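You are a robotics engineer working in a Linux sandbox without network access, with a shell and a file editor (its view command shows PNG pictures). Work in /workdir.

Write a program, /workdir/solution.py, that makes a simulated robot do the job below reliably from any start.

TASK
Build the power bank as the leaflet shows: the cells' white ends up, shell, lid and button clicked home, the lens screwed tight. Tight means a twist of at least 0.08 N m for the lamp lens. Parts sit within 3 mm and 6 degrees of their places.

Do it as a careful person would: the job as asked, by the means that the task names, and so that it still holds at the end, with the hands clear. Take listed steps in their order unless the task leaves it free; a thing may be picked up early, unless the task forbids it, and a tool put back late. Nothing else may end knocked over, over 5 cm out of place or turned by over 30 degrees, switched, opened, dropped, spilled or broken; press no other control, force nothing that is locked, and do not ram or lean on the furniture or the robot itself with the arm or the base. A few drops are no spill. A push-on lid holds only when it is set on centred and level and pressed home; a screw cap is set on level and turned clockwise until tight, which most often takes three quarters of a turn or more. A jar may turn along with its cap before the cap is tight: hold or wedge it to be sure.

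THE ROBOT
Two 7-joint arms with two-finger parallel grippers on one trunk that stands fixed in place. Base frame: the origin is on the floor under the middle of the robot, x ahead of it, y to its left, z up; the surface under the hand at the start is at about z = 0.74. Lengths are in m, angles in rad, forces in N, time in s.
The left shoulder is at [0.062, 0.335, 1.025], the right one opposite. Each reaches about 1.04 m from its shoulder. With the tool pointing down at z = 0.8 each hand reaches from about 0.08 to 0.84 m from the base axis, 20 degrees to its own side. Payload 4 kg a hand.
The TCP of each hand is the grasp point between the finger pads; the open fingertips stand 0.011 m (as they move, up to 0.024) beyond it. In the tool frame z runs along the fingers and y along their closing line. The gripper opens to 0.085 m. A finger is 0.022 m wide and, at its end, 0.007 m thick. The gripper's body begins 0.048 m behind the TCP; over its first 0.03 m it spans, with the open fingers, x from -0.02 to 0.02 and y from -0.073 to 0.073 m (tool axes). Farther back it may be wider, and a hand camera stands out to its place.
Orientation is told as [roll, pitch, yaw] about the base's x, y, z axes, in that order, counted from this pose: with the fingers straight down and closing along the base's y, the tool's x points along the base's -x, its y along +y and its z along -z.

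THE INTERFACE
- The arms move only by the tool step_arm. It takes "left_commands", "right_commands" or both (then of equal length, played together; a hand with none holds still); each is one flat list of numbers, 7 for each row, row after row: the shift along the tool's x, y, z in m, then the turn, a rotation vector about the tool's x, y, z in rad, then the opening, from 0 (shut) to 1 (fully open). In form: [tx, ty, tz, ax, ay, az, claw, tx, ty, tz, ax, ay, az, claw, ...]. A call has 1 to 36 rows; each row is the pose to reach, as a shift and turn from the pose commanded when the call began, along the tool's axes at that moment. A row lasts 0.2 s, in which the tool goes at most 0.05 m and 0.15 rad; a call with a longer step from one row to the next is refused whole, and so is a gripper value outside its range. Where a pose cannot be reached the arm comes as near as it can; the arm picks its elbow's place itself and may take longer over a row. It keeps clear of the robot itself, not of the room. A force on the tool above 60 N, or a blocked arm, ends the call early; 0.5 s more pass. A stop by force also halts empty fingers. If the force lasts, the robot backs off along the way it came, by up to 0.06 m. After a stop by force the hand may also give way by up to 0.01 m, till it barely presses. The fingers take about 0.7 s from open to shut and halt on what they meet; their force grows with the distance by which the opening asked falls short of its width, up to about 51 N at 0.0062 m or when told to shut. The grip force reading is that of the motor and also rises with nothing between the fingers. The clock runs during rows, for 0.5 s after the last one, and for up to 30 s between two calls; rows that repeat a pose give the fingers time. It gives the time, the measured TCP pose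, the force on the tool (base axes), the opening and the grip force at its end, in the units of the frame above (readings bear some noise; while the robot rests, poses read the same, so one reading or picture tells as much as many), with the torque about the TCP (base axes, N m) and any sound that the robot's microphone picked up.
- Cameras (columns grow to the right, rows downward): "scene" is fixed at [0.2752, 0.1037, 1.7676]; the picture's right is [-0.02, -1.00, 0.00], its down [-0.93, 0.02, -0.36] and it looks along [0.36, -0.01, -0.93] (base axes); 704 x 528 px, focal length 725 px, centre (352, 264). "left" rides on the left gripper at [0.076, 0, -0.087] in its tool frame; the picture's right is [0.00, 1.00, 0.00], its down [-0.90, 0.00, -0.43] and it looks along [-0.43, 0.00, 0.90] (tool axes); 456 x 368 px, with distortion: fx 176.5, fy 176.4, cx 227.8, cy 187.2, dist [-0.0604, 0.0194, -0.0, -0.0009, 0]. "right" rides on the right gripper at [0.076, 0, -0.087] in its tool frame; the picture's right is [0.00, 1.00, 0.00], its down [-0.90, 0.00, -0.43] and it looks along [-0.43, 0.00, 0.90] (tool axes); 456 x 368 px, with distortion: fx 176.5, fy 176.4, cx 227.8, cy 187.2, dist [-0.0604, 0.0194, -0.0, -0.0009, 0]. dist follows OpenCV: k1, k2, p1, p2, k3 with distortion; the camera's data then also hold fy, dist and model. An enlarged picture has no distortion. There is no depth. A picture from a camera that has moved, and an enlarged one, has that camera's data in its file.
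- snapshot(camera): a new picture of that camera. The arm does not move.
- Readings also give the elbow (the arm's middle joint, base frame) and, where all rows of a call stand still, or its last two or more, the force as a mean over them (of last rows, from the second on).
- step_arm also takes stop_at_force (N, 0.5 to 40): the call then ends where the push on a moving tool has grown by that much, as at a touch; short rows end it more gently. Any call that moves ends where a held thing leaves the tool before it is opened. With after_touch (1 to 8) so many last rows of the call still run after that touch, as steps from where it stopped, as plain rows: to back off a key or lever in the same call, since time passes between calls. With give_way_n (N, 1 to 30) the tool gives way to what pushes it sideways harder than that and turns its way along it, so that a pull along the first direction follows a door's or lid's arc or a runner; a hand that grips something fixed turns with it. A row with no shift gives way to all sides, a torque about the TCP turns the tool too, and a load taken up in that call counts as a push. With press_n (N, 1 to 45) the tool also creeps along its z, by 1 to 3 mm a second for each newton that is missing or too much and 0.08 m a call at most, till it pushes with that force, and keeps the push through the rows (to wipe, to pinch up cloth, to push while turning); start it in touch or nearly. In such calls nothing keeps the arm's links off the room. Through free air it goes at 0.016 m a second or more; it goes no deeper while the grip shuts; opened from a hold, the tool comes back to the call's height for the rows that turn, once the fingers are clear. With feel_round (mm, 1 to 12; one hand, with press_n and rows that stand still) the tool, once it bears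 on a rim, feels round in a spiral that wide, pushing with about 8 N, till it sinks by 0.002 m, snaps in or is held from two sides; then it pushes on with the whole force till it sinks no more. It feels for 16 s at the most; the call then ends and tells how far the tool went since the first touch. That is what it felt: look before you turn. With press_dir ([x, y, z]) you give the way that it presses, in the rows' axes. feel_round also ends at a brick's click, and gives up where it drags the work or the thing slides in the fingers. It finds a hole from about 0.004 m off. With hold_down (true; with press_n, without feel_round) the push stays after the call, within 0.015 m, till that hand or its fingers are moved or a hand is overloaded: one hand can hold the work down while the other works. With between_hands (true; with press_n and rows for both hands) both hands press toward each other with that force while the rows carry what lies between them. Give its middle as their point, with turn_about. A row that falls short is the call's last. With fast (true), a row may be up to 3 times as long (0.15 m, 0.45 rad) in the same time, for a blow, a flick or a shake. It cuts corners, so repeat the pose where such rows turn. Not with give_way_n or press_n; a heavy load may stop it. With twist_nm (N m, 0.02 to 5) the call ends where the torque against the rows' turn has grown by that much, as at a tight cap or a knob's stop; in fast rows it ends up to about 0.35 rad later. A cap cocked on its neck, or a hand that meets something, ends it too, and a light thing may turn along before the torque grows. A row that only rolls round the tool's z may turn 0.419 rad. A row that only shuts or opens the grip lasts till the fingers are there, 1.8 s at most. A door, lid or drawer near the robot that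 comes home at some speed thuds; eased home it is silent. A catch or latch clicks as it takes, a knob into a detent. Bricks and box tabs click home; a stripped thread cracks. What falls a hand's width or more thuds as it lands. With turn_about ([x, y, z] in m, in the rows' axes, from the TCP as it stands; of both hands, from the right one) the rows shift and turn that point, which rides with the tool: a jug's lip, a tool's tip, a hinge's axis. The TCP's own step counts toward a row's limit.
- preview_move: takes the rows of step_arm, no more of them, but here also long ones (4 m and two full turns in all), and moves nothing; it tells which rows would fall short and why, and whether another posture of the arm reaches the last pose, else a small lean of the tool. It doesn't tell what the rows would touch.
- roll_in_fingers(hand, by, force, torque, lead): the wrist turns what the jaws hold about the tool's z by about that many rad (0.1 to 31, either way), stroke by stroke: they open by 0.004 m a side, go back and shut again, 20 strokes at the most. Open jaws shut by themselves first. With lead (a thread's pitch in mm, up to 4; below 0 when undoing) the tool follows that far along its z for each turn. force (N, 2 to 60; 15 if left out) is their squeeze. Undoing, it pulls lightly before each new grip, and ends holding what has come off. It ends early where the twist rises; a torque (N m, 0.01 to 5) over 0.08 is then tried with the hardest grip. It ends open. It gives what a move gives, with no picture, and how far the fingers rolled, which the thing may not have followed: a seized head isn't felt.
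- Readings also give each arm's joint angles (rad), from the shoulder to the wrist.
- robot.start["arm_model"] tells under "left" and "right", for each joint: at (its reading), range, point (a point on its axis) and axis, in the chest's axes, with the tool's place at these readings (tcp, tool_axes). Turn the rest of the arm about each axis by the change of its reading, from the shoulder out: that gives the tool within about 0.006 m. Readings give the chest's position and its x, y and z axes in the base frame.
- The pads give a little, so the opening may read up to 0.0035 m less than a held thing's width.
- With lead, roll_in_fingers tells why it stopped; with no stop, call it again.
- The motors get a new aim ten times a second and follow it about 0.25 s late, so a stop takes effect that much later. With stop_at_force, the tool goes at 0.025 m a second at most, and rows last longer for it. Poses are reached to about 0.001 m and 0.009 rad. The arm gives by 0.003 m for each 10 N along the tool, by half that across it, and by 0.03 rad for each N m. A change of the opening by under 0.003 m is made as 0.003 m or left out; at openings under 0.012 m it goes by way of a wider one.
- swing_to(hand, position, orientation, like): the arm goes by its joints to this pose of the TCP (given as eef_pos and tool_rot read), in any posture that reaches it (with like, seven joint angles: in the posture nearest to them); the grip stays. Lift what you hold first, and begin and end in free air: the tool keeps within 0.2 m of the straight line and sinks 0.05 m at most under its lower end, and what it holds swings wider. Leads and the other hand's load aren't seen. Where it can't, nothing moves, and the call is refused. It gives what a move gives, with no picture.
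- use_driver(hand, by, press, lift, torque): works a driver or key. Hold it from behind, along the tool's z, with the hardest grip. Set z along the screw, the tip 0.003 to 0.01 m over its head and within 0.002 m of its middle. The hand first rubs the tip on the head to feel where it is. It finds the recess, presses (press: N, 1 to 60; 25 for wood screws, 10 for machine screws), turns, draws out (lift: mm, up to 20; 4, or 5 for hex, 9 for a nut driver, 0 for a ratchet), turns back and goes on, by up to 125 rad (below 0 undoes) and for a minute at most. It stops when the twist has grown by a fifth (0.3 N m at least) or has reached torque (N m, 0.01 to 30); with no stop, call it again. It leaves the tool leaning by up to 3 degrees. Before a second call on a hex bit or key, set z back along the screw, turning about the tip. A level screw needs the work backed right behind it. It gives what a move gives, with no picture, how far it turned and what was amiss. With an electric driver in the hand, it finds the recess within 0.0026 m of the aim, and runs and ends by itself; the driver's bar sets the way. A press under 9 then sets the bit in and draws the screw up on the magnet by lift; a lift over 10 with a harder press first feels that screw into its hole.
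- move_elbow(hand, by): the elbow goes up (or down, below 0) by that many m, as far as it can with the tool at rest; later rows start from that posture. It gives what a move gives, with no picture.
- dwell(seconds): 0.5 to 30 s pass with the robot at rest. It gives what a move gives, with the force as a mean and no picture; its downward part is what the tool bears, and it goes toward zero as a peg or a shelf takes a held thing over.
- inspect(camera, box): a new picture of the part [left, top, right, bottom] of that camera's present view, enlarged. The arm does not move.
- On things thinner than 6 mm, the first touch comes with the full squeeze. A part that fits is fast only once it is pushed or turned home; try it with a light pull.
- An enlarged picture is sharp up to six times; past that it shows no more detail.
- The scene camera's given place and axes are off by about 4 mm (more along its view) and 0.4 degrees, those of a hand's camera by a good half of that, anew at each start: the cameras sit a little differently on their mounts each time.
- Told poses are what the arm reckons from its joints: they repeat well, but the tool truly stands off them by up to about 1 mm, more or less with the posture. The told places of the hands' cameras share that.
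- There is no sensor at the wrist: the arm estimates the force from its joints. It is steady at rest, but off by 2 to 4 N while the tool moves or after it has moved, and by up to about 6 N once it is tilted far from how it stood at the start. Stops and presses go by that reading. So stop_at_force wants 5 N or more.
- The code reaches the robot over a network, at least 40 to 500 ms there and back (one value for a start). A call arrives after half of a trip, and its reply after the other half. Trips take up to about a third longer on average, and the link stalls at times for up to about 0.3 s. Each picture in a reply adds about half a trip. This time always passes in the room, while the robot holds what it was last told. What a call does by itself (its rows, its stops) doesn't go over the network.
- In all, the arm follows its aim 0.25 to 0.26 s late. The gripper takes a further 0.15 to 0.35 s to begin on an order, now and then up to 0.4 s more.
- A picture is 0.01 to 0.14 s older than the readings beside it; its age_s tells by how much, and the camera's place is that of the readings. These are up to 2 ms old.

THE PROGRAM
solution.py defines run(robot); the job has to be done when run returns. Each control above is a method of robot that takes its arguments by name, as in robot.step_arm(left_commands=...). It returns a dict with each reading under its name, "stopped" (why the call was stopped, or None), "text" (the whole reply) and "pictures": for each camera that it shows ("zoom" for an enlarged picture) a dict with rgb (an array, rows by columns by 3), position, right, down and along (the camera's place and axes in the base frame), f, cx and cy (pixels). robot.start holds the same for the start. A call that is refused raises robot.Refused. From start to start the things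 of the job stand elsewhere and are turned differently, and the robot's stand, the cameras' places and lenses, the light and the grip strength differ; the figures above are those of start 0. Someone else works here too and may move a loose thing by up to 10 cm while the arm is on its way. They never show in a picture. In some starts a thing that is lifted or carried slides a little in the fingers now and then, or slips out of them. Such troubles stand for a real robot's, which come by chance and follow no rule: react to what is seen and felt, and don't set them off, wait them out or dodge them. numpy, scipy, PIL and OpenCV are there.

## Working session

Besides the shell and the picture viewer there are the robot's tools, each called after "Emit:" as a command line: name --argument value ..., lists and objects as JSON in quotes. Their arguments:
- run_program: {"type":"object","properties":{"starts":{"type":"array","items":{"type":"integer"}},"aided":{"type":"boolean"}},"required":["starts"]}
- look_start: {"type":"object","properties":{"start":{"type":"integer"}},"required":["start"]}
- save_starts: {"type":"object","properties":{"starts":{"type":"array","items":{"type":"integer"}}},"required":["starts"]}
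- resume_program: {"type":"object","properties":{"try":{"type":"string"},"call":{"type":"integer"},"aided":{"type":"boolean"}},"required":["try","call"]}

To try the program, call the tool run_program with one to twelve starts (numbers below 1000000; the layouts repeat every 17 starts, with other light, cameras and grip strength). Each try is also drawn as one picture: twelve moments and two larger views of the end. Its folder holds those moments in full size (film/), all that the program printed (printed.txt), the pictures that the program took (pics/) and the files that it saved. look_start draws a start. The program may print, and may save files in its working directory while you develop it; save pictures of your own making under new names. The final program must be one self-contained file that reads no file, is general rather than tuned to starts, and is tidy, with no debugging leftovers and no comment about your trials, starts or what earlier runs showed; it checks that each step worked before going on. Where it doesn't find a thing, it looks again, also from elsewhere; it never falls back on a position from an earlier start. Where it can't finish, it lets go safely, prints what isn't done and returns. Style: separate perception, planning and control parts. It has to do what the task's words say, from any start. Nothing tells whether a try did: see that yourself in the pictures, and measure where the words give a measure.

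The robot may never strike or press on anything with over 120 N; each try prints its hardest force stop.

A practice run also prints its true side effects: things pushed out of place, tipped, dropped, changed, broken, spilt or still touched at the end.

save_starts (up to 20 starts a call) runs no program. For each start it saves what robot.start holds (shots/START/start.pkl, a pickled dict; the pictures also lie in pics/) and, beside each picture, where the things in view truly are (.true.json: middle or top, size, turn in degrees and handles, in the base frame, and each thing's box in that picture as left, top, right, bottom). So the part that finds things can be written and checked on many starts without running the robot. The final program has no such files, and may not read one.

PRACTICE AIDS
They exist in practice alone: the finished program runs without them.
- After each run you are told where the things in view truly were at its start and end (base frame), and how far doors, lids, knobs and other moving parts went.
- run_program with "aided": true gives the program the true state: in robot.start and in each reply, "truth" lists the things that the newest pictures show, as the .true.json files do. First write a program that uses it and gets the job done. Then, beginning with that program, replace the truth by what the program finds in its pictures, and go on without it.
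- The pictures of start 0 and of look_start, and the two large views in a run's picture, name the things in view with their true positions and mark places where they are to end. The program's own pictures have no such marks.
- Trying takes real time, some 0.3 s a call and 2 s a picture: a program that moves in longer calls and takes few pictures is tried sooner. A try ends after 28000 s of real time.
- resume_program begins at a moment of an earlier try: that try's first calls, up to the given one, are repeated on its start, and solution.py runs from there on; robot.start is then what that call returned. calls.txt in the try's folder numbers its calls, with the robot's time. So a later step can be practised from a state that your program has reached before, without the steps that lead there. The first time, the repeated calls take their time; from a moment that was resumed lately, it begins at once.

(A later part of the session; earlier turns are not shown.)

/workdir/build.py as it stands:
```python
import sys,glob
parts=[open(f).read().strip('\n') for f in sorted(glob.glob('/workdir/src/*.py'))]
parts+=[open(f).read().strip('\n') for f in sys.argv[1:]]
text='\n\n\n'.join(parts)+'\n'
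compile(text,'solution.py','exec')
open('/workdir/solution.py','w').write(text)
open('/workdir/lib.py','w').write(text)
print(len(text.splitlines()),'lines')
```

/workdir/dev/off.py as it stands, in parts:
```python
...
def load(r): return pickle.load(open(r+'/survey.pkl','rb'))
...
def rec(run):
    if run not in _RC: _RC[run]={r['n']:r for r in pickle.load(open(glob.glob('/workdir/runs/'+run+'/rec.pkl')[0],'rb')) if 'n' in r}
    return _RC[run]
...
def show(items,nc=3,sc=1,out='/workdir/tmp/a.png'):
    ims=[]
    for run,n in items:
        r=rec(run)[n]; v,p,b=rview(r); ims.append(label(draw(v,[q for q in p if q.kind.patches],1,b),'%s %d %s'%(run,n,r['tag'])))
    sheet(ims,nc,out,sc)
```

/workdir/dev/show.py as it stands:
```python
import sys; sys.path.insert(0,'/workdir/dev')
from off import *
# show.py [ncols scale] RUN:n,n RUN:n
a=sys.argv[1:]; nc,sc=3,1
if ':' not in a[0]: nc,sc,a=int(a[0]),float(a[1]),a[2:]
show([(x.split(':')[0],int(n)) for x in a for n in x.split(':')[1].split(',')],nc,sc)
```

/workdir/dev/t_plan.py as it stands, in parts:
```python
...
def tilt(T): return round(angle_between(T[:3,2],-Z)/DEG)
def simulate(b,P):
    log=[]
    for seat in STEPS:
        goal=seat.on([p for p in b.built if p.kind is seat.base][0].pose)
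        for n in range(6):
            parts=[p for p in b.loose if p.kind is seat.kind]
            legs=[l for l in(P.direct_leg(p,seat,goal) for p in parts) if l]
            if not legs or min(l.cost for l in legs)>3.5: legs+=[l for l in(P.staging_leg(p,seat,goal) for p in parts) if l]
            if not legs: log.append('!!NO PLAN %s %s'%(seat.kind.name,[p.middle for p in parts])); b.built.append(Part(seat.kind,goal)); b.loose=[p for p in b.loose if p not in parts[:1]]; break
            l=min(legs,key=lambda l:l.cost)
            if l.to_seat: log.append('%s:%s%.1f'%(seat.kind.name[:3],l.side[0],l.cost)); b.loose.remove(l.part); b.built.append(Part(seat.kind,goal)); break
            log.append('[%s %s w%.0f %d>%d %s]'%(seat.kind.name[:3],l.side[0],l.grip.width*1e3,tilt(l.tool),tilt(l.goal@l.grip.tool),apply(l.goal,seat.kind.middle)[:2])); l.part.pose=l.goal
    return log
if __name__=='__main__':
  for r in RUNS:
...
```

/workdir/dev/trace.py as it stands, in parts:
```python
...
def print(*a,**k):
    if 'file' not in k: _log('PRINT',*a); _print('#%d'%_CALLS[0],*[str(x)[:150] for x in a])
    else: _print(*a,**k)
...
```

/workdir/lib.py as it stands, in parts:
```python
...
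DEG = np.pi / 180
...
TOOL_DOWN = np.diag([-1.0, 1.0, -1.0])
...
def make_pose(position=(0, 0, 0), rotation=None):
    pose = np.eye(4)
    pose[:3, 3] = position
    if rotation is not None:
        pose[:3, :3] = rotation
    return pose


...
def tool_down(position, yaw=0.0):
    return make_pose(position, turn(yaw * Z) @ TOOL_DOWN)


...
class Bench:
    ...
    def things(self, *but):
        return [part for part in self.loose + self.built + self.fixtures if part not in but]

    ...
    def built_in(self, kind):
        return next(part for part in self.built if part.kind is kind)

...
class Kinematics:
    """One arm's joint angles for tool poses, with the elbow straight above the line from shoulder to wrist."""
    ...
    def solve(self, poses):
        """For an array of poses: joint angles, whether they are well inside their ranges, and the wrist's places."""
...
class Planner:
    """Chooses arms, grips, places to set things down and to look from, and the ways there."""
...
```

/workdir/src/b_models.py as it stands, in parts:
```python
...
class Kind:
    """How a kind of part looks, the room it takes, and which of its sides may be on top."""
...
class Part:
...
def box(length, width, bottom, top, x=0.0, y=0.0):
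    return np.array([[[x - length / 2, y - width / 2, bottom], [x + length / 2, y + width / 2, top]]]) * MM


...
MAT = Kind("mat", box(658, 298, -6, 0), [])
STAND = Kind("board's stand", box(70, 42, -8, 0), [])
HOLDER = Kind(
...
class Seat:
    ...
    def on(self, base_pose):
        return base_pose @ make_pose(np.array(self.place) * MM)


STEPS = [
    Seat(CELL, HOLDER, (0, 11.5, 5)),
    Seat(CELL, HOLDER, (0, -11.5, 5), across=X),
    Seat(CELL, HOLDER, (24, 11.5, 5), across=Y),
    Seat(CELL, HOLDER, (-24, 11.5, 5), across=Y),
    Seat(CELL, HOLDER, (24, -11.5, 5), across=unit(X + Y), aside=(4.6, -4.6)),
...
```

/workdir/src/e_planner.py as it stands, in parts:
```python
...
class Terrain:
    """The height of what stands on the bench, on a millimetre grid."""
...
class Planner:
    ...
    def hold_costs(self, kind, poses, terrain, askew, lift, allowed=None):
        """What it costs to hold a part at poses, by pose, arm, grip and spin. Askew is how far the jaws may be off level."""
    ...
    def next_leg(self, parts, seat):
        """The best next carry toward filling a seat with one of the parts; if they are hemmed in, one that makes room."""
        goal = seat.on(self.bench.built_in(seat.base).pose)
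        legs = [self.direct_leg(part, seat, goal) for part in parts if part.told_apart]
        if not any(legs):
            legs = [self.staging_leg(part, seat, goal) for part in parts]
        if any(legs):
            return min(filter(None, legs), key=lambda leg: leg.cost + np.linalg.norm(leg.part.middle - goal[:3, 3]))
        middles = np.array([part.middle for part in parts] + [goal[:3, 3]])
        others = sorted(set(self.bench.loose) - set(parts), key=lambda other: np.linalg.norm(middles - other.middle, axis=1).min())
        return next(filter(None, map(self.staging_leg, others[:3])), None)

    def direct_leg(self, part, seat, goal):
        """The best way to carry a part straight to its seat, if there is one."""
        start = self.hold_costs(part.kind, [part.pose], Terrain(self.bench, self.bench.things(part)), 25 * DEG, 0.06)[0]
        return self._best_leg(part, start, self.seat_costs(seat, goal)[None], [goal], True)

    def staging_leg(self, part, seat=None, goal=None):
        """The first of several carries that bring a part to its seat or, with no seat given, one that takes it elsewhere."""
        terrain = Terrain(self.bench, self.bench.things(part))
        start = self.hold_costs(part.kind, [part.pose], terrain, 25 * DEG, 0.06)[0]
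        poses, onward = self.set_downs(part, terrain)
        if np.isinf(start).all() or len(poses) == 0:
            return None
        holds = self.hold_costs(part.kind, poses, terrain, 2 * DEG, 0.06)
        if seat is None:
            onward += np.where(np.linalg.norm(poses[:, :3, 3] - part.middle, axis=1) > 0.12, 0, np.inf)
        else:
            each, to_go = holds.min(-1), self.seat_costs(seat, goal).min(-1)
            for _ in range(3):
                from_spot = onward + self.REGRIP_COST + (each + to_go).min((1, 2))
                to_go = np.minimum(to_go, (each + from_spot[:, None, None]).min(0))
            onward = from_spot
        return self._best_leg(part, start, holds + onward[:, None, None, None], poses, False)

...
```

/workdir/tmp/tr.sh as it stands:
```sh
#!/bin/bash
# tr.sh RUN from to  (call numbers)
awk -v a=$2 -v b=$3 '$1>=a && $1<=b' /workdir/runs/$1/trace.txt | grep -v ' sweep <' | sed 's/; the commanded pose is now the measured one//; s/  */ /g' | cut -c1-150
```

```bash
cd /workdir && python3 - <<'E'
def sub(f,a,b,n=1):
    s=open(f).read(); assert s.count(a)>=1,(f,a); open(f,'w').write(s.replace(a,b) if n==0 else s.replace(a,b,n))
sub('src/b_models.py','''STAND = Kind(''','''FINISHED = Kind("room for the power bank", box(94, 66, 0, 102), [])
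STAND = Kind(''')
p='src/e_planner.py'
sub(p,'''        goal = seat.on(self.bench.built_in(seat.base).pose)
        legs = [self.direct_leg(part, seat, goal) for part in parts if part.told_apart]
        if not any(legs):
''','''        goal = seat.on(self.bench.built_in(seat.base).pose)
        legs = [self.staging_leg(part) for part in self.bench.loose if part.kind is not seat.kind and self.hemmed_in_later(part)]
        if not any(legs):
            legs = [self.direct_leg(part, seat, goal) for part in parts if part.told_apart]
        if not any(legs):
''')
sub(p,'''    def direct_leg(self''','''    def hemmed_in_later(self, part):
        """Whether a part lies so close to the build that the hand will not get at it once that has grown."""
        finished = Part(FINISHED, self.bench.built[0].pose)
        return np.linalg.norm(part.middle - finished.middle) < 0.17 and np.isinf(self.take_costs(part, [finished])).all()

    def take_costs(self, part, things):
        return self.hold_costs(part.kind, [part.pose], Terrain(self.bench, things), 25 * DEG, 0.06)[0]

    def direct_leg(self''')
sub(p,'''        start = self.hold_costs(part.kind, [part.pose], Terrain(self.bench, self.bench.things(part)), 25 * DEG, 0.06)[0]
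        return''','''        start = self.take_costs(part, self.bench.things(part))
        return''')
sub(p,'''        terrain = Terrain(self.bench, self.bench.things(part))
        start = self.hold_costs(part.kind, [part.pose], terrain, 25 * DEG, 0.06)[0]
''','''        start = self.take_costs(part, self.bench.things(part))
        terrain = Terrain(self.bench, [*self.bench.things(part), Part(FINISHED, self.bench.built[0].pose)])
''')
s=open('dev/t_plan.py').read()
i=s.index('def simulate'); j=s.index("if __name__")
s=s[:i]+'''def simulate(b,P):
    log=[]
    for p in b.loose: p.told_apart=True
    for seat in STEPS:
        goal=seat.on(b.built_in(seat.base).pose)
        for n in range(8):
            parts=[p for p in b.loose if p.kind is seat.kind]
            l=P.next_leg(parts,seat)
            if not l: log.append('!!NO PLAN %s %s'%(seat.kind.name,[p.middle for p in parts])); b.built.append(Part(seat.kind,goal)); b.loose=[p for p in b.loose if p not in parts[:1]]; break
            if l.to_seat: log.append('%s:%s%.1f'%(seat.kind.name[:3],l.side[0],l.cost)); b.loose.remove(l.part); b.built.append(Part(seat.kind,goal)); break
            log.append('[%s%s %s w%.0f %d>%d]'%('*'*(l.part.kind is not seat.kind),l.part.kind.name[:3],l.side[0],l.grip.width*1e3,tilt(l.tool),tilt(l.goal@l.grip.tool))); l.part.pose=l.goal
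        else: log.append('!!LOOP')
    return log
'''+s[j:]
open('dev/t_plan.py','w').write(s)
E
python3 build.py && cd dev && (python3 t_plan.py 17 19 20 21 22 23 > ../tmp/p1.txt & python3 t_plan.py 25 26 27 28 29 31 32 > ../tmp/p2.txt; wait); cat ../tmp/p1.txt ../tmp/p2.txt | sed 's/[a-z]*:[lr][0-9.]* //g'
```

```text
1658 lines
17 12 [cel l w18 15>15] [boa l w16 15>15] [lid r w56 15>15] [len r w28 6>0] 15s
19 12 [cel l w18 0>0] [cel l w18 15>15] [cel r w18 0>0] [cel l w18 53>37] [boa r w16 0>0] [she r w74 0>0] [she r w2 45>45] [len l w28 30>30] 41s
20 12 [cov l w77 15>15] [boa l w16 15>15] [she l w74 0>0] [she r w2 45>45] [lid r w56 15>15] [len r w28 4>15] [but r w14 22>0] 18s
21 12 [*cov l w49 15>15] [she l w2 45>45] [but r w14 5>0] [but r w14 45>45] 12s
22 12 [cel r w18 15>15] [cel l w18 0>0] [cel l w18 45>45] [boa r w16 0>0] [lid r w56 15>15] 20s
23 12 [cel r w18 15>15] [cel l w18 0>0] [cel l w18 45>45] [boa r w16 30>30] [she r w74 0>0] [she l w2 45>45] [lid r w56 13>15] [len r w28 0>0] [but r w14 0>0] 21s
25 12 [*she r w74 0>0] [cel l w18 15>15] [cov l w49 15>15] [boa r w16 15>15] [she r w74 0>0] [she r w2 45>45] [lid r w56 0>0] [len r w28 15>15] 17s
26 12 [*cov l w77 0>0] [boa r w16 0>0] [she r w74 0>0] [she l w2 45>45] 12s
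27 12 [cel l w18 0>0] [cel l w18 45>45] [boa r w16 0>0] [she r w74 0>0] [she l w2 45>45] [lid l w56 15>15] 21s
28 12 [*she r w2 45>45] [cel l w18 15>15] [cel l w18 0>0] [cel l w18 45>45] [boa r w16 15>15] [she r w74 0>0] [she l w2 45>45] [lid r w56 13>15] [len r w28 15>15] [but r w14 0>0] [but r w14 45>45] 28s
29 12 [cel l w18 15>15] [cel l w18 30>30] [boa r w16 15>15] [she r w74 0>0] [she l w2 45>45] [lid r w56 0>0] 23s
31 12 [cel l w18 15>15] [boa r w16 30>30] [she l w74 0>0] [she r w2 45>45] [lid r w56 4>0] [len r w28 15>15] 16s
32 12 [she r w2 45>45] 6s
```

```bash
cd /workdir && python3 build.py dev/trace.py
```

```text
1736 lines
```

Emit:
run_program --starts '[0,2,6,11,8,5]' --aided true

```text
start 0: the program ran to its end; ended at 733 s after 329 calls; force stops 0; side effects: none; picture: runs/016_start0/film.png
truly, at the start (base frame, m): lithium cell middle [0.587, 0.458, 0.778], turned -87.0 degrees; lithium cell middle [0.518, -0.009, 0.778], turned -137.0 degrees; lithium cell middle [0.522, 0.434, 0.778], turned 77.0 degrees; lithium cell middle [0.616, 0.251, 0.778], turned -112.0 degrees; lithium cell middle [0.742, 0.118, 0.778], turned -96.0 degrees; lithium cell middle [0.694, 0.437, 0.778], turned 158.0 degrees; contact cover middle [0.74, 0.315, 0.755], turned -104.0 degrees; charging board middle [0.735, -0.03, 0.759], turned -90.0 degrees; power bank shell middle [0.615, -0.035, 0.783], turned -94.0 degrees; power bank lid middle [0.758, -0.204, 0.756], turned 164.0 degrees; power button middle [0.523, -0.179, 0.753], turned -148.0 degrees; lamp lens middle [0.644, -0.192, 0.755], turned -164.0 degrees; cell holder middle [0.645, 0.13, 0.756], turned -90.0 degrees; green work mat middle [0.66, 0.13, 0.747], turned -90.0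 degrees
truly, at the end (base frame, m): lithium cell middle [0.657, 0.153, 0.783], turned 170.0 degrees; lithium cell middle [0.635, 0.129, 0.783], turned -108.0 degrees; lithium cell middle [0.657, 0.106, 0.783], turned -29.0 degrees; lithium cell middle [0.657, 0.129, 0.783], turned -114.0 degrees; lithium cell middle [0.635, 0.153, 0.783], turned 97.0 degrees; contact cover middle [0.646, 0.13, 0.818], turned 90.0 degrees; charging board middle [0.646, 0.13, 0.825], turned -90.0 degrees; power bank shell middle [0.646, 0.129, 0.795], turned -90.0 degrees; power bank lid middle [0.646, 0.129, 0.838], turned -90.0 degrees; power button middle [0.646, 0.102, 0.844], turned -90.0 degrees; lamp lens middle [0.646, 0.152, 0.852], turned 165.0 degrees
calls 329 sim 733 cpu 50 elbow-wall 0.12

start 2: the program ran to its end; ended at 1029 s after 465 calls; force stops 0; side effects: none; picture: runs/016_start2/film.png
truly, at the start (base frame, m): lithium cell middle [0.428, 0.212, 0.749], turned -91.0 degrees; lithium cell middle [0.51, -0.149, 0.778], turned 161.0 degrees; lithium cell middle [0.484, 0.054, 0.778], turned 152.0 degrees; lithium cell middle [0.75, 0.042, 0.778], turned 120.0 degrees; lithium cell middle [0.621, 0.121, 0.778], turned -26.0 degrees; lithium cell middle [0.632, 0.228, 0.778], turned -99.0 degrees; contact cover middle [0.707, -0.049, 0.755], turned -39.0 degrees; charging board middle [0.685, -0.23, 0.759], turned -90.0 degrees; power bank shell middle [0.611, -0.283, 0.774], turned 96.0 degrees; power bank lid middle [0.629, -0.403, 0.756], turned -37.0 degrees; power button middle [0.48, -0.301, 0.753], turned 157.0 degrees; lamp lens middle [0.531, -0.078, 0.755], turned 40.0 degrees; cell holder middle [0.595, -0.07,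 0.756], turned -90.0 degrees; green work mat middle [0.61, -0.07, 0.747], turned -90.0 degrees
truly, at the end (base frame, m): lithium cell middle [0.584, -0.046, 0.783], turned 86.0 degrees; lithium cell middle [0.607, -0.069, 0.783], turned 175.0 degrees; lithium cell middle [0.584, -0.069, 0.783], turned 104.0 degrees; lithium cell middle [0.608, -0.046, 0.783], turned 58.0 degrees; lithium cell middle [0.607, -0.094, 0.783], turned 4.0 degrees; lithium cell middle [0.584, -0.094, 0.783], turned -115.0 degrees; contact cover middle [0.596, -0.069, 0.818], turned 90.0 degrees; charging board middle [0.596, -0.069, 0.825], turned -90.0 degrees; power bank shell middle [0.596, -0.069, 0.795], turned 90.0 degrees; power bank lid middle [0.596, -0.069, 0.838], turned -90.0 degrees; power button middle [0.595, -0.096, 0.844], turned 180.0 degrees; lamp lens middle [0.596, -0.046, 0.852], turned 55.0 degrees; white plug middle [0.377, 0.519, 0.751], turned -90.0 degrees; white lead middle [0.283, 0.565, 0.749]; mini computer middle [0.492, 0.547, 0.774], turned -90.0 degrees
calls 465 sim 1029 cpu 107 elbow-wall 0.28

start 6: the program ran to its end; ended at 1151 s after 464 calls; force stops 0; side effects: none; picture: runs/016_start6/film.png
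truly, at the start (base frame, m): lithium cell middle [0.547, -0.056, 0.778], turned 27.0 degrees; lithium cell middle [0.562, 0.448, 0.749], turned 4.0 degrees; lithium cell middle [0.527, 0.248, 0.778], turned 72.0 degrees; lithium cell middle [0.712, 0.001, 0.778], turned 148.0 degrees; lithium cell middle [0.673, 0.237, 0.778], turned 149.0 degrees; lithium cell middle [0.626, 0.349, 0.778], turned -25.0 degrees; contact cover middle [0.753, 0.27, 0.755], turned 99.0 degrees; charging board middle [0.735, -0.08, 0.759], turned -90.0 degrees; power bank shell middle [0.635, -0.044, 0.774], turned -157.0 degrees; power bank lid middle [0.79, -0.257, 0.755], turned 160.0 degrees; power button middle [0.529, -0.205, 0.753], turned 35.0 degrees; lamp lens middle [0.679, -0.226, 0.755], turned 148.0 degrees; cell holder middle [0.645, 0.08, 0.756], turned -90.0 degrees; green work mat middle [0.66, 0.08, 0.747], turned -90.0 degrees
truly, at the end (base frame, m): lithium cell middle [0.634, 0.08, 0.783], turned 58.0 degrees; lithium cell middle [0.635, 0.103, 0.783], turned -111.0 degrees; lithium cell middle [0.657, 0.055, 0.783], turned -9.0 degrees; lithium cell middle [0.657, 0.079, 0.783], turned 134.0 degrees; lithium cell middle [0.657, 0.103, 0.783], turned -116.0 degrees; contact cover middle [0.646, 0.079, 0.818], turned 90.0 degrees; charging board middle [0.646, 0.079, 0.825], turned -90.0 degrees; power bank shell middle [0.646, 0.079, 0.795], turned 90.0 degrees; power bank lid middle [0.646, 0.079, 0.838], turned -90.0 degrees; power button middle [0.645, 0.052, 0.844], turned 90.0 degrees; lamp lens middle [0.646, 0.102, 0.852], turned 177.0 degrees
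#75 cell: stopped in row 4 (left hand): the held thing left the tool; the commanded pose is now the measured one
#195 cell: stopped in row 8 (left hand): the held thing left the tool; the commanded pose is now the measured one
#358 lid: the fingers did not get hold of the lid
calls 464 sim 1151 cpu 73 elbow-wall 0.19

start 11: the program ran to its end; ended at 1090 s after 481 calls; force stops 0; side effects: none; picture: runs/016_start11/film.png
truly, at the start (base frame, m): lithium cell middle [0.472, -0.074, 0.749], turned -90.0 degrees; lithium cell middle [0.581, 0.109, 0.778], turned -83.0 degrees; lithium cell middle [0.553, 0.354, 0.778], turned 31.0 degrees; lithium cell middle [0.633, 0.147, 0.778], turned -73.0 degrees; lithium cell middle [0.748, 0.154, 0.778], turned -2.0 degrees; lithium cell middle [0.617, 0.302, 0.778], turned 170.0 degrees; contact cover middle [0.743, 0.29, 0.755], turned -68.0 degrees; charging board middle [0.735, -0.08, 0.759], turned -90.0 degrees; power bank shell middle [0.731, 0.034, 0.774], turned 85.0 degrees; power bank lid middle [0.788, -0.252, 0.755], turned 165.0 degrees; power button middle [0.494, -0.251, 0.747], turned 100.0 degrees; lamp lens middle [0.799, -0.18, 0.755], turned 145.0 degrees; cell holder middle [0.645, 0.08, 0.756], turned -90.0 degrees; green work mat middle [0.66, 0.08, 0.747], turned -90.0 degrees
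truly, at the end (base frame, m): lithium cell middle [0.634, 0.103, 0.783], turned -102.0 degrees; lithium cell middle [0.634, 0.079, 0.783], turned -54.0 degrees; lithium cell middle [0.634, 0.055, 0.783], turned 76.0 degrees; lithium cell middle [0.657, 0.079, 0.783], turned -105.0 degrees; lithium cell middle [0.657, 0.056, 0.783], turned -48.0 degrees; lithium cell middle [0.658, 0.103, 0.783], turned 79.0 degrees; contact cover middle [0.646, 0.079, 0.818], turned -90.0 degrees; charging board middle [0.646, 0.079, 0.825], turned -90.0 degrees; power bank shell middle [0.645, 0.08, 0.795], turned -91.0 degrees; power bank lid middle [0.645, 0.08, 0.838], turned -91.0 degrees; power button middle [0.645, 0.053, 0.844], turned -91.0 degrees; lamp lens middle [0.646, 0.103, 0.852], turned -154.0 degrees; white plug middle [0.427, 0.669, 0.751], turned -90.0 degrees
calls 481 sim 1089 cpu 86 elbow-wall 0.06

start 8: the program ran to its end; ended at 1215 s after 551 calls; force stops 0; side effects: none; picture: runs/016_start8/film.png
truly, at the start (base frame, m): lithium cell middle [0.589, 0.117, 0.778], turned -76.0 degrees; lithium cell middle [0.523, 0.359, 0.778], turned -168.0 degrees; lithium cell middle [0.555, 0.406, 0.778], turned 92.0 degrees; lithium cell middle [0.665, 0.199, 0.778], turned -54.0 degrees; lithium cell middle [0.741, 0.016, 0.778], turned 128.0 degrees; lithium cell middle [0.599, 0.334, 0.778], turned 47.0 degrees; contact cover middle [0.772, 0.179, 0.755], turned 117.0 degrees; charging board middle [0.735, -0.08, 0.759], turned -90.0 degrees; power bank shell middle [0.631, -0.023, 0.774], turned -28.0 degrees; power bank lid middle [0.722, -0.239, 0.756], turned -66.0 degrees; power button middle [0.454, -0.135, 0.747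], turned 164.0 degrees; lamp lens middle [0.797, -0.221, 0.755], turned -41.0 degrees; cell holder middle [0.645, 0.08, 0.756], turned -90.0 degrees; green work mat middle [0.66, 0.08, 0.747], turned -90.0 degrees
truly, at the end (base frame, m): lithium cell middle [0.657, 0.08, 0.783], turned -75.0 degrees; lithium cell middle [0.634, 0.056, 0.783], turned -124.0 degrees; lithium cell middle [0.633, 0.103, 0.783], turned 30.0 degrees; lithium cell middle [0.657, 0.104, 0.783], turned 24.0 degrees; lithium cell middle [0.634, 0.08, 0.783], turned 46.0 degrees; contact cover middle [0.645, 0.08, 0.818], turned 90.0 degrees; charging board middle [0.646, 0.079, 0.825], turned -90.0 degrees; power bank shell middle [0.645, 0.08, 0.795], turned -90.0 degrees; power bank lid middle [0.645, 0.08, 0.838], turned -90.0 degrees; power button middle [0.645, 0.053, 0.844], turned -180.0 degrees; lamp lens middle [0.645, 0.103, 0.852], turned 21.0 degrees; white plug middle [0.427, 0.669, 0.751], turned -90.0 degrees
#58 cell: the left arm did not get to its goal
#69 cell: the left arm did not get to its goal
#84 cell: the left arm did not get to its goal
#95 cell: the left arm did not get to its goal
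#238 cell: something has come to where it was to be set down
calls 551 sim 1214 cpu 104 elbow-wall 0.17

start 5: the program ran to its end; ended at 1048 s after 493 calls; force stops 0; side effects: none; picture: runs/016_start5/film.png
truly, at the start (base frame, m): lithium cell middle [0.502, 0.219, 0.778], turned 95.0 degrees; lithium cell middle [0.428, 0.482, 0.749], turned 83.0 degrees; lithium cell middle [0.47, 0.344, 0.778], turned -174.0 degrees; lithium cell middle [0.752, -0.026, 0.778], turned -47.0 degrees; lithium cell middle [0.632, 0.039, 0.778], turned 99.0 degrees; lithium cell middle [0.716, 0.386, 0.778], turned 79.0 degrees; contact cover middle [0.718, 0.159, 0.755], turned 121.0 degrees; charging board middle [0.685, -0.03, 0.759], turned -90.0 degrees; power bank shell middle [0.565, -0.035, 0.783], turned -94.0 degrees; power bank lid middle [0.74, -0.173, 0.756], turned -172.0 degrees; power button middle [0.507, -0.106, 0.753], turned 71.0 degrees; lamp lens middle [0.496, 0.076, 0.755], turned 90.0 degrees; cell holder middle [0.595, 0.13, 0.756], turned -90.0 degrees; green work mat middle [0.61, 0.13, 0.747], turned -90.0 degrees
truly, at the end (base frame, m): lithium cell middle [0.606, 0.154, 0.783], turned 20.0 degrees; lithium cell middle [0.583, 0.154, 0.783], turned 35.0 degrees; lithium cell middle [0.584, 0.13, 0.783], turned -172.0 degrees; lithium cell middle [0.584, 0.106, 0.783], turned 32.0 degrees; lithium cell middle [0.606, 0.13, 0.783], turned 113.0 degrees; contact cover middle [0.595, 0.13, 0.818], turned 91.0 degrees; charging board middle [0.595, 0.187, 0.778], turned -92.0 degrees; power bank shell middle [0.565, -0.035, 0.783], turned -94.0 degrees; power bank lid middle [0.74, -0.173, 0.756], turned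 -172.0 degrees; power button middle [0.507, -0.106, 0.753], turned 71.0 degrees; lamp lens middle [0.496, 0.076, 0.755], turned 90.0 degrees
#60 cell: the fingers did not get hold of the cell
#252 board: stopped in row 16 (left hand): the held thing left the tool; the commanded pose is now the measured one
#300 board: no board is to be seen
#341 board: no board is to be seen
#383 board: no board is to be seen
#425 board: no board is to be seen
#434 board: the arm fell short of its path
#442 board: the arm fell short of its path
#450 board: the arm fell short of its path
#458 board: the arm fell short of its path
#466 board: the arm fell short of its path
#474 board: the arm fell short of its path
#482 board: the arm fell short of its path
#490 board: the arm fell short of its path
#492 Stopped: the board could not be built in. Not done: board, shell, lid, lens, button.
calls 493 sim 1048 cpu 90 elbow-wall 0.13
```

```bash
cd /workdir && tmp/tr.sh 016_start5 50 66; echo ...; tmp/tr.sh 016_start5 240 275;  tmp/tr.sh 016_start5 424 444
```

```text
 50 92 feel True l left [-0. 0.3 2.7] F [-0.8 0.5 4.7] w18.2 q [ 0.6 0.9 0.5 1.3 -0.4 1.1 0.2]
 53 95 built <25> cell s0.94 e31 [0.1 0.2 0.1 0.1 0.1 0.2] err[-0.3 0. 0.6] tilt 0
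 53 95 INSTALLED cell
 53 95 LEG cell [469.1 344.8 778.3] t0 left w18 0>0 seat c0.0 0.9s
 55 100 identify <26> cell [469.3 344.8 778.1] t0 s0.96 err[-0.7 0.8 0.1] tilt 0
 58 105 feel True l left [ 0.3 0.5 -0.2] F [-0.3 0.3 -0.3] w30.7 q [ 0.3 0.6 0.5 2. -0.5 0.7 0.5]
 60 109 reply step_arm stopped in row 4 (left hand): the held thing left the tool []
 60 109 PRINT cell: the fingers did not get hold of the cell
 66 120 identify <29> cell [467.6 345.8 778.7] t0 s0.98 err[-0.4 0.8 0.7] tilt 0
 66 120 LEG cell [467.6 345.8 778.7] t0 left w18 0>0 seat c0.0 1.0s
...
 240 503 feel True r left [0.9 0.6 2.9] F [-0.3 -0.2 4.3] w16.0 q [ 0.9 1.1 -0.1 0.9 0. 0.9 0.3]
 243 508 LEG board [507.9 279.2 751.3] t0 left w16 0>0 seat c0.0 0.5s
 246 518 identify <81> board [508.2 279.2 752.8] t0 s0.85 err[0.2 0.2 1.8] tilt 0
 249 524 feel True l left [0.3 0.2 0.1] F [-0.2 0.5 1.3] w28.2 q [ 0.2 0.7 0.1 1.8 -0.1 0.6 0.4]
 251 528 took w16.0
 252 532 reply step_arm stopped in row 16 (left hand): the held thing left the tool []
 252 532 PRINT board: stopped in row 16 (left hand): the held thing left the tool
 257 540 identify <84> none ['lens', 'board', 'cell'] [743.9 166.3 766. ]
 258 540 identify <85> none ['lens', 'board', 'cell'] [743.6 256.9 766. ]
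 259 540 identify <86> none ['lens', 'board', 'cell'] [744.1 293.6 766. ]
 260 540 identify <87> none ['lens', 'board', 'cell'] [744.4 57.5 766. ]
 263 550 identify <89> none ['lens', 'board', 'cell'] [731.7 440.3 766. ]
 269 562 identify <92> none ['lid'] [575.3 -36.1 766. ]
 274 575 identify <94> none ['lid'] [575.1 -29.1 766. ]
 425 900 PRINT board: no board is to be seen
 431 912 identify <161> none ['lens', 'board', 'cell'] [731.9 440.1 766. ]
 434 921 PRINT board: the arm fell short of its path
 439 928 identify <164> none ['lens', 'board', 'cell'] [731.7 440.2 766. ]
 442 938 PRINT board: the arm fell short of its path
```

```bash
cd /workdir && tmp/tr.sh 016_start8 40 112; echo; tmp/tr.sh 016_start8 225 250
```

```text
 40 66 took w73.7
 43 72 held <23> shell s0.99 [-0.3 0.1 1.1] [-0.2 0.5 0.2] err[ 0.1 -0.8 -0.7] tilt 90
 45 78 feel True r left [ 0.5 -0. 2. ] F [-0.9 -0.6 3.9] w73.7 q [ 0.3 0.9 -0.1 1.3 0.1 1. 1.1]
 48 82 LEG cell [665. 198.7 778.4] t0 left w18 0>0 seat c0.0 0.9s
 51 92 identify <24> cell [665.4 199.2 778.2] t0 s0.98 err[0.4 0.2 0.2] tilt 0
 54 98 feel True l left [-0.1 0.4 -0.9] F [0.7 0. 1.9] w30.4 q [ 0.3 0.9 0.2 1.1 -0.2 1.1 0.2]
 56 101 took w18.3
 58 106 PRINT cell: the left arm did not get to its goal
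 60 110 LEG cell [523.5 358.7 778.4] t0 left w18 0>0 seat c0.0 0.6s
 62 113 identify <26> cell [523.2 359.3 778.1] t0 s0.96 err[0.2 0.3 0.1] tilt 0
 65 119 feel True l left [-0.4 0.4 -0.7] F [ 0.3 -0.1 1.8] w29.9 q [ 0.1 0.6 0.3 1.8 -0.2 0.8 0.3]
 67 122 took w18.0
 69 129 PRINT cell: the left arm did not get to its goal
 71 132 LEG cell [555.5 405.6 778.4] t0 left w18 0>0 seat c0.0 0.4s
 73 135 identify <28> cell [555.4 406.3 778.1] t0 s0.97 err[0.4 0.3 0.1] tilt 0
 75 135 identify <30> cell [521.2 361.6 777.9] t0 s0.95 err[ 0.2 0.6 -0.1] tilt 0
 75 135 LEG cell [521.2 361.6 777.9] t0 left w18 0>0 seat c0.0 0.7s
 77 140 identify <31> cell [521.2 361.6 777.9] t0 s0.96 err[ 0.2 0.6 -0.1] tilt 0
 80 146 feel True l left [-0.5 -0.6 -0.2] F [-0.4 -0.1 2. ] w29.9 q [ 0.1 0.6 0.3 1.8 -0.2 0.8 0.2]
 82 149 took w18.0
 84 156 PRINT cell: the left arm did not get to its goal
 86 159 LEG cell [555.4 406.3 778.1] t0 left w18 0>0 seat c0.0 0.4s
 88 162 identify <33> cell [555.3 406.3 778.2] t0 s0.97 err[0.3 0.3 0.2] tilt 0
 91 168 feel True l left [ 0. 0.3 -0. ] F [0.4 1. 0.7] w29.9 q [ 0. 0.7 0.3 1.6 -0.3 0.8 0.3]
 93 171 took w18.3
 95 178 PRINT cell: the left arm did not get to its goal
 97 182 LEG cell [589.2 117. 778.6] t0 left w18 0>0 [559.9 108.6 778.5] c2.0 7.6s
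 99 193 identify <35> cell [589.3 117.2 778.1] t0 s0.98 err[0.3 0.2 0.1] tilt 0
 101 193 identify <37> cell [623.2 213.3 755. ] t90 s0.56 err[ 1.2 -0.7 0. ] tilt 90
 101 193 LEG cell [589.3 117.2 778.1] t0 left w18 0>0 seat c0.0 0.7s
 103 197 identify <38> cell [589.3 117.3 778.2] t0 s0.98 err[0.3 0.3 0.2] tilt 0
 106 203 feel True l left [-0. -0.2 -0.3] F [0. 0.3 1.1] w29.9 q [ 0.5 0.8 0.1 1.3 -0.1 1. 0.2]
 108 207 took w18.3
 110 209 built <40> holder s1.00 e156 [-0.5 0. -0.5 0. 0. -0. ] err[-0.1 0.4 -0.5] tilt 0
 112 211 held <41> cell s0.99 [-0.3 -0.1 0.5] [0.2 0.1 0. ] err[ 0.8 0.5 -1.1] tilt 0

 225 454 feel True l left [-0.4 1.2 -0. ] F [-0.1 0.7 0.7] w29.9 q [ 0.2 0.9 0.7 1.7 -0.7 0.8 -0.7]
 227 458 took w18.0
 231 466 identify <78> cell [472.9 360.2 749. ] t90 s0.81 err[ 0.9 0.2 -0. ] tilt 90
 235 479 feel True l left [0.5 0.5 1.9] F [-2.5 -1.9 6. ] w18.0 q [ 0.2 0.9 0.7 1.7 -0.7 0.8 -0.7]
 238 484 PRINT cell: something has come to where it was to be set down
 240 487 LEG cell [472.9 360.2 749. ] t90 left w18 0>0 [559.6 348.6 755.2] c4.9 4.3s
 242 496 identify <79> cell [472.2 359.8 748.1] t90 s0.81 err[ 0.2 -0.2 -0.9] tilt 90
 245 501 feel True l left [-0.3 -0.2 0.5] F [-0.1 2.2 -0.3] w30.7 q [ 0.2 0.7 0.4 2. -0.5 0.6 0. ]
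 247 505 took w18.0
 250 508 held <82> cell s0.89 [ 1. -0. -0.3] [-0. -0.3 0. ] err[ 0.6 0.6 -0.9] tilt 90
```

```bash
cd /workdir && cat > dev/calls.py <<'E'
import sys,pickle,numpy as np
np.set_printoptions(suppress=True,precision=2,linewidth=200)
run,side,a,b=sys.argv[1],sys.argv[2],int(sys.argv[3]),int(sys.argv[4])
for r in pickle.load(open('/workdir/runs/%s/rec.pkl'%run,'rb')):
    if 'call' in r and a<=r['call']<=b:
        print(r['call'],(np.array(r[side+'_eef_pos'])*1e3).round(0),np.array(r[side+'_tool_rot']),'q',np.array(r[side+'_joint angles']),'el',np.array(r[side+'_elbow']),'w%.1f'%(r[side+'_width']*1e3))
E
python3 dev/calls.py 016_start8 left 53 70; sed -n 53,70p runs/016_start8/calls.txt | tr '\n' ';'
```

```text
53 [666. 198. 874.] [-0.    0.01  2.88] q [ 0.31  0.88  0.21  1.06 -0.17  1.22  0.15] el [0.37 0.24 1.29] w30.4
54 [665. 199. 822.] [ 0.   -0.01  2.88] q [ 0.3   0.94  0.2   1.1  -0.18  1.12  0.16] el [0.39 0.23 1.27] w30.4
55 [665. 199. 823.] [ 0.   -0.01  2.88] q [ 0.3   0.94  0.2   1.1  -0.18  1.12  0.16] el [0.39 0.23 1.27] w18.3
56 [665. 199. 844.] [ 0.   -0.01  2.88] q [ 0.3   0.92  0.2   1.08 -0.17  1.17  0.16] el [0.38 0.24 1.28] w18.3
57 [603. 111. 887.] [0.   0.01 2.62] q [ 0.46  0.78  0.16  1.21 -0.13  1.15  0.23] el [0.33 0.2  1.32] w18.3
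58 [662. 200. 873.] [-0.01 -0.01  2.88] q [ 0.31  0.89  0.21  1.05 -0.17  1.23  0.15] el [0.37 0.24 1.29] w18.3
59 [662. 200. 873.] [-0.01 -0.01  2.88] q [ 0.31  0.88  0.21  1.05 -0.17  1.23  0.15] el [0.37 0.24 1.29] w26.7
60 [663. 200. 929.] [-0.01 -0.01  2.88] q [ 0.3   0.84  0.21  0.95 -0.15  1.37  0.14] el [0.36 0.24 1.3 ] w26.7
61 [523. 358. 877.] [ 0.   -0.   -3.13] q [ 0.13  0.56  0.29  1.71 -0.2   0.91  0.23] el [0.28 0.31 1.38] w29.9
64 [523. 359. 874.] [ 0.   -0.   -3.12] q [ 0.13  0.56  0.3   1.71 -0.2   0.9   0.23] el [0.28 0.31 1.38] w29.9
65 [523. 359. 823.] [-0.   -0.01 -3.13] q [ 0.12  0.65  0.27  1.76 -0.23  0.78  0.26] el [0.31 0.31 1.36] w29.9
66 [523. 359. 823.] [-0.   -0.01 -3.13] q [ 0.12  0.65  0.27  1.76 -0.23  0.78  0.26] el [0.31 0.31 1.36] w18.0
67 [523. 359. 843.] [-0.   -0.01 -3.13] q [ 0.12  0.61  0.28  1.74 -0.21  0.83  0.24] el [0.3  0.31 1.37] w18.0
68 [603. 110. 888.] [-0.01  0.02  2.62] q [ 0.46  0.77  0.15  1.22 -0.11  1.14  0.21] el [0.33 0.2  1.33] w18.0
69 [522. 361. 877.] [-0.01 -0.02 -3.13] q [ 0.14  0.56  0.3   1.7  -0.19  0.93  0.23] el [0.28 0.3  1.38] w18.0
70 [522. 361. 877.] [-0.01 -0.01 -3.13] q [ 0.14  0.56  0.3   1.7  -0.19  0.93  0.23] el [0.28 0.3  1.38] w26.1
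53 94.2 s step_arm;54 97.5 s step_arm;55 99.6 s step_arm;56 101.1 s step_arm;57 103.9 s step_arm;58 106.5 s step_arm;59 107.8 s step_arm;60 109.7 s step_arm;61 113.2 s step_arm;62 113.5 s inspect;63 114.0 s inspect;64 115.6 s step_arm;65 118.9 s step_arm;66 121.0 s step_arm;67 122.5 s step_arm;68 125.9 s step_arm;69 129.0 s step_arm;70 130.4 s step_arm;
```

```bash
cd /workdir && python3 - <<'E'
import sys; sys.path.insert(0,'dev')
from off import *
R=rec('016_start5')
for n in range(82,96): print(n,R[n]['tag'],end='; ')
print([t for t in R[83]['truth'] if 'board' in t['name']])
E
python3 dev/show.py 3 1 016_start5:83,90,91; python3 dev/calls.py 016_start5 left 250 256
```

```text
#0 82 sweep
#0 83 sweep
#0 84 identify
#0 85 identify
#0 86 identify
#0 87 identify
#0 88 sweep
#0 89 identify
#0 90 sweep
#0 91 sweep
#0 92 identify
#0 93 sweep
#0 94 identify
#0 95 sweep
#0 [{'name': 'charging board', 'centre': [0.595, 0.187, 0.778], 'size': [0.07, 0.042, 0.011], 'yaw': -92.0, 'tilt': 58, 'foot_top_z': [0.746, 0.811]}]
250 [509. 279. 776.] [-0.    0.    2.76] q [ 0.17  0.71  0.09  1.83 -0.1   0.6   0.37] el [0.33 0.29 1.34] w16.0
251 [509. 279. 796.] [-0.    0.    2.76] q [ 0.17  0.67  0.09  1.82 -0.1   0.65  0.36] el [0.32 0.29 1.35] w16.0
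252 [594. 195. 890.] [0.   0.   1.58] q [ 0.15  0.72 -0.18  1.34  0.13  1.09  1.22] el [0.33 0.29 1.34] w2.6
253 [594. 195. 890.] [0.   0.   1.58] q [ 0.15  0.72 -0.18  1.34  0.13  1.09  1.22] el [0.33 0.29 1.34] w9.9
254 [595. 196. 945.] [0.   0.   1.58] q [ 0.14  0.66 -0.19  1.26  0.12  1.23  1.23] el [0.32 0.3  1.36] w9.9
255 [585. 192. 978.] [0.   0.   0.26] q [-0.02  0.67 -0.52  1.22  0.32  1.34  2.39] el [0.32 0.34 1.36] w85.1
```

View /workdir/tmp/a.png

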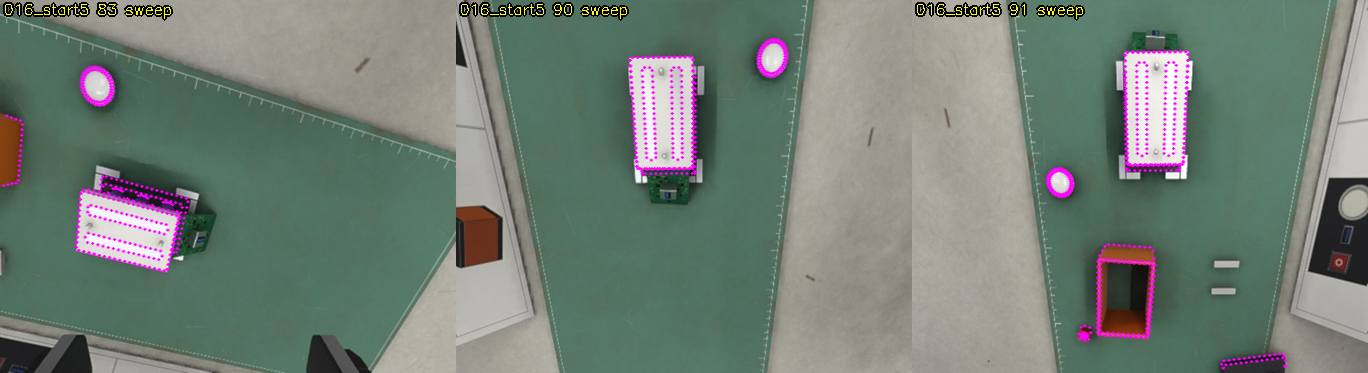

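```bash
cd /workdir && python3 - <<'E'
import pickle,numpy as np
np.set_printoptions(suppress=True,precision=2,linewidth=200)
for run,maty in (('016_start11',.08),('016_start0',.13),('016_start5',.13)):
    R=[r for r in pickle.load(open('runs/%s/rec.pkl'%run,'rb')) if 'call' in r]
    last=None;print(run)
    for r in R:
        d=r['right_elbow'][1]-maty+.61
        if d<0.135 and (last is None or abs(d-last)>.012): print(' ',r['call'],'%.2f'%d,np.array(r['right_eef_pos']),np.array(r['right_tool_rot']),np.array(r['right_joint angles'])); last=d
E
python3 dev/calls.py 016_start5 left 428 437; python3 dev/calls.py 016_start5 right 430 436
```

```text
016_start11
  457 0.10 [ 0.35 -0.32  1.06] [ 0.04 -0.04 -1.76] [ 1.44 -0.24  1.11  1.9   0.28  1.35  0.98]
  458 0.06 [ 0.33 -0.33  1.08] [ 0.    0.   -1.57] [ 1.45 -0.36  1.06  1.86  0.31  1.47  1.12]
016_start0
  248 0.13 [ 0.33 -0.28  1.08] [-0.    0.   -1.58] [ 0.34 -0.08  0.14  1.82  0.01  1.41  1.37]
016_start5
  406 0.13 [ 0.33 -0.28  1.08] [ 0.    0.   -1.57] [ 0.29 -0.09  0.1   1.83  0.01  1.4   1.38]
428 [ 330.  399. 1080.] [0.   0.   1.58] q [ 1.09 -0.26  1.08  1.84  0.23  1.43  1.5 ] el [0.02 0.43 1.43] w85.1
429 [ 577.  450. 1049.] [-0.    0.    1.57] q [ 2.4  -0.7   2.12  1.14  0.58  1.58  1.43] el [0.27 0.5  1.35] w85.1
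432 [ 578.  250. 1049.] [-0.    0.    1.57] q [ 2.77 -0.67  2.14  1.17  0.56  1.56  1.06] el [0.31 0.41 1.36] w85.1
434 [ 581.  101. 1050.] [ 0.01  0.   -2.76] q [ 3.06 -1.    1.57  0.96  1.09  1.88 -1.34] el [0.41 0.35 1.26] w85.1
435 [ 580.  101. 1050.] [ 0.    0.   -2.76] q [ 3.06 -1.    1.57  0.96  1.09  1.88 -1.33] el [0.41 0.35 1.26] w85.1
436 [ 581.  102. 1057.] [ 0.01  0.   -2.75] q [ 3.06 -0.99  1.57  0.94  1.09  1.89 -1.33] el [0.41 0.35 1.26] w85.1
437 [ 578.  450. 1049.] [0.   0.   1.57] q [ 2.34 -1.05  1.38  1.13  1.15  1.94  1.11] el [0.32 0.58 1.24] w85.1
432 [ 329. -282. 1080.] [ 0.   -0.01 -1.57] q [ 0.23 -0.09  0.04  1.83  0.01  1.4   1.38] el [ 0.03 -0.34  1.44] w85.1
434 [ 329. -282. 1080.] [ 0.   -0.   -1.57] q [ 0.23 -0.09  0.04  1.83  0.01  1.4   1.38] el [ 0.03 -0.34  1.44] w85.1
435 [ 329. -282. 1080.] [ 0.   -0.01 -1.57] q [ 0.23 -0.09  0.04  1.83  0.01  1.4   1.38] el [ 0.03 -0.34  1.44] w85.1
436 [ 329. -282. 1080.] [ 0.   -0.01 -1.57] q [ 0.23 -0.09  0.04  1.83  0.01  1.4   1.38] el [ 0.03 -0.34  1.44] w85.1
```

```bash
cd /workdir && python3 - <<'E'
import sys; sys.path.insert(0,'dev')
from off import *
st=pickle.load(open('shots/0/start.pkl','rb')); chest=make_pose(st['chest position'],np.transpose(st['chest axes']))
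K={s:Kinematics(st['arm_model'][s],chest) for s in Planner.SIDES}
for run in sorted(glob.glob('runs/016*')):
    R=[r for r in pickle.load(open(run+'/rec.pkl','rb')) if 'call' in r]
    out=[]
    for s in K:
        P=np.array([make_pose(r[s+'_eef_pos'],Rotation.from_euler('xyz',r[s+'_tool_rot']).as_matrix()@TOOL_DOWN) for r in R]); q=np.array([r[s+'_joint angles'] for r in R])
        n=K[s].solve(P)[0]; m=n[:,1]>0.15; d=np.abs(q-n).max(1)
        out.append((s[0],np.percentile(d[m],[50,90,99,100]).round(2).tolist(),'q2min work %.2f'%n[P[:,2,3]<1.06,1].min(), 'q7max %.2f'%np.abs(q[:,6]).max()))
    print(run[5:],*out)
for p in ([.44,.48,1.02],[.46,.335,1.02]): print(K['left'].solve(tool_down(p,90*DEG))[0])
E
```

```text
#0 016_start0 ('l', [0.3, 0.7, 0.76, 0.83], 'q2min work 0.29', 'q7max 2.84') ('r', [0.16, 0.41, 0.43, 0.44], 'q2min work 0.34', 'q7max 1.85')
#0 016_start11 ('l', [0.24, 0.5, 1.53, 1.54], 'q2min work 0.00', 'q7max 2.77') ('r', [0.6, 1.12, 1.43, 1.44], 'q2min work 0.06', 'q7max 2.62')
#0 016_start2 ('l', [0.21, 0.9, 1.97, 1.98], 'q2min work 0.32', 'q7max 2.45') ('r', [0.17, 0.41, 0.7, 0.78], 'q2min work 0.05', 'q7max 2.30')
#0 016_start5 ('l', [0.52, 2.63, 2.64, 2.64], 'q2min work 0.07', 'q7max 2.63') ('r', [0.08, 0.15, 0.26, 0.26], 'q2min work 0.31', 'q7max 1.54')
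#0 016_start6 ('l', [0.22, 0.37, 1.01, 1.07], 'q2min work 0.06', 'q7max 2.54') ('r', [0.08, 0.34, 0.43, 0.49], 'q2min work 0.34', 'q7max 2.23')
#0 016_start8 ('l', [0.2, 0.62, 1.16, 1.19], 'q2min work 0.07', 'q7max 2.73') ('r', [0.31, 0.73, 0.78, 0.78], 'q2min work 0.34', 'q7max 1.97')
#0 [[-0.37  0.26  0.    1.64  0.    1.24  1.94]]
#0 [[-0.    0.24  0.    1.67  0.    1.23  1.57]]
```

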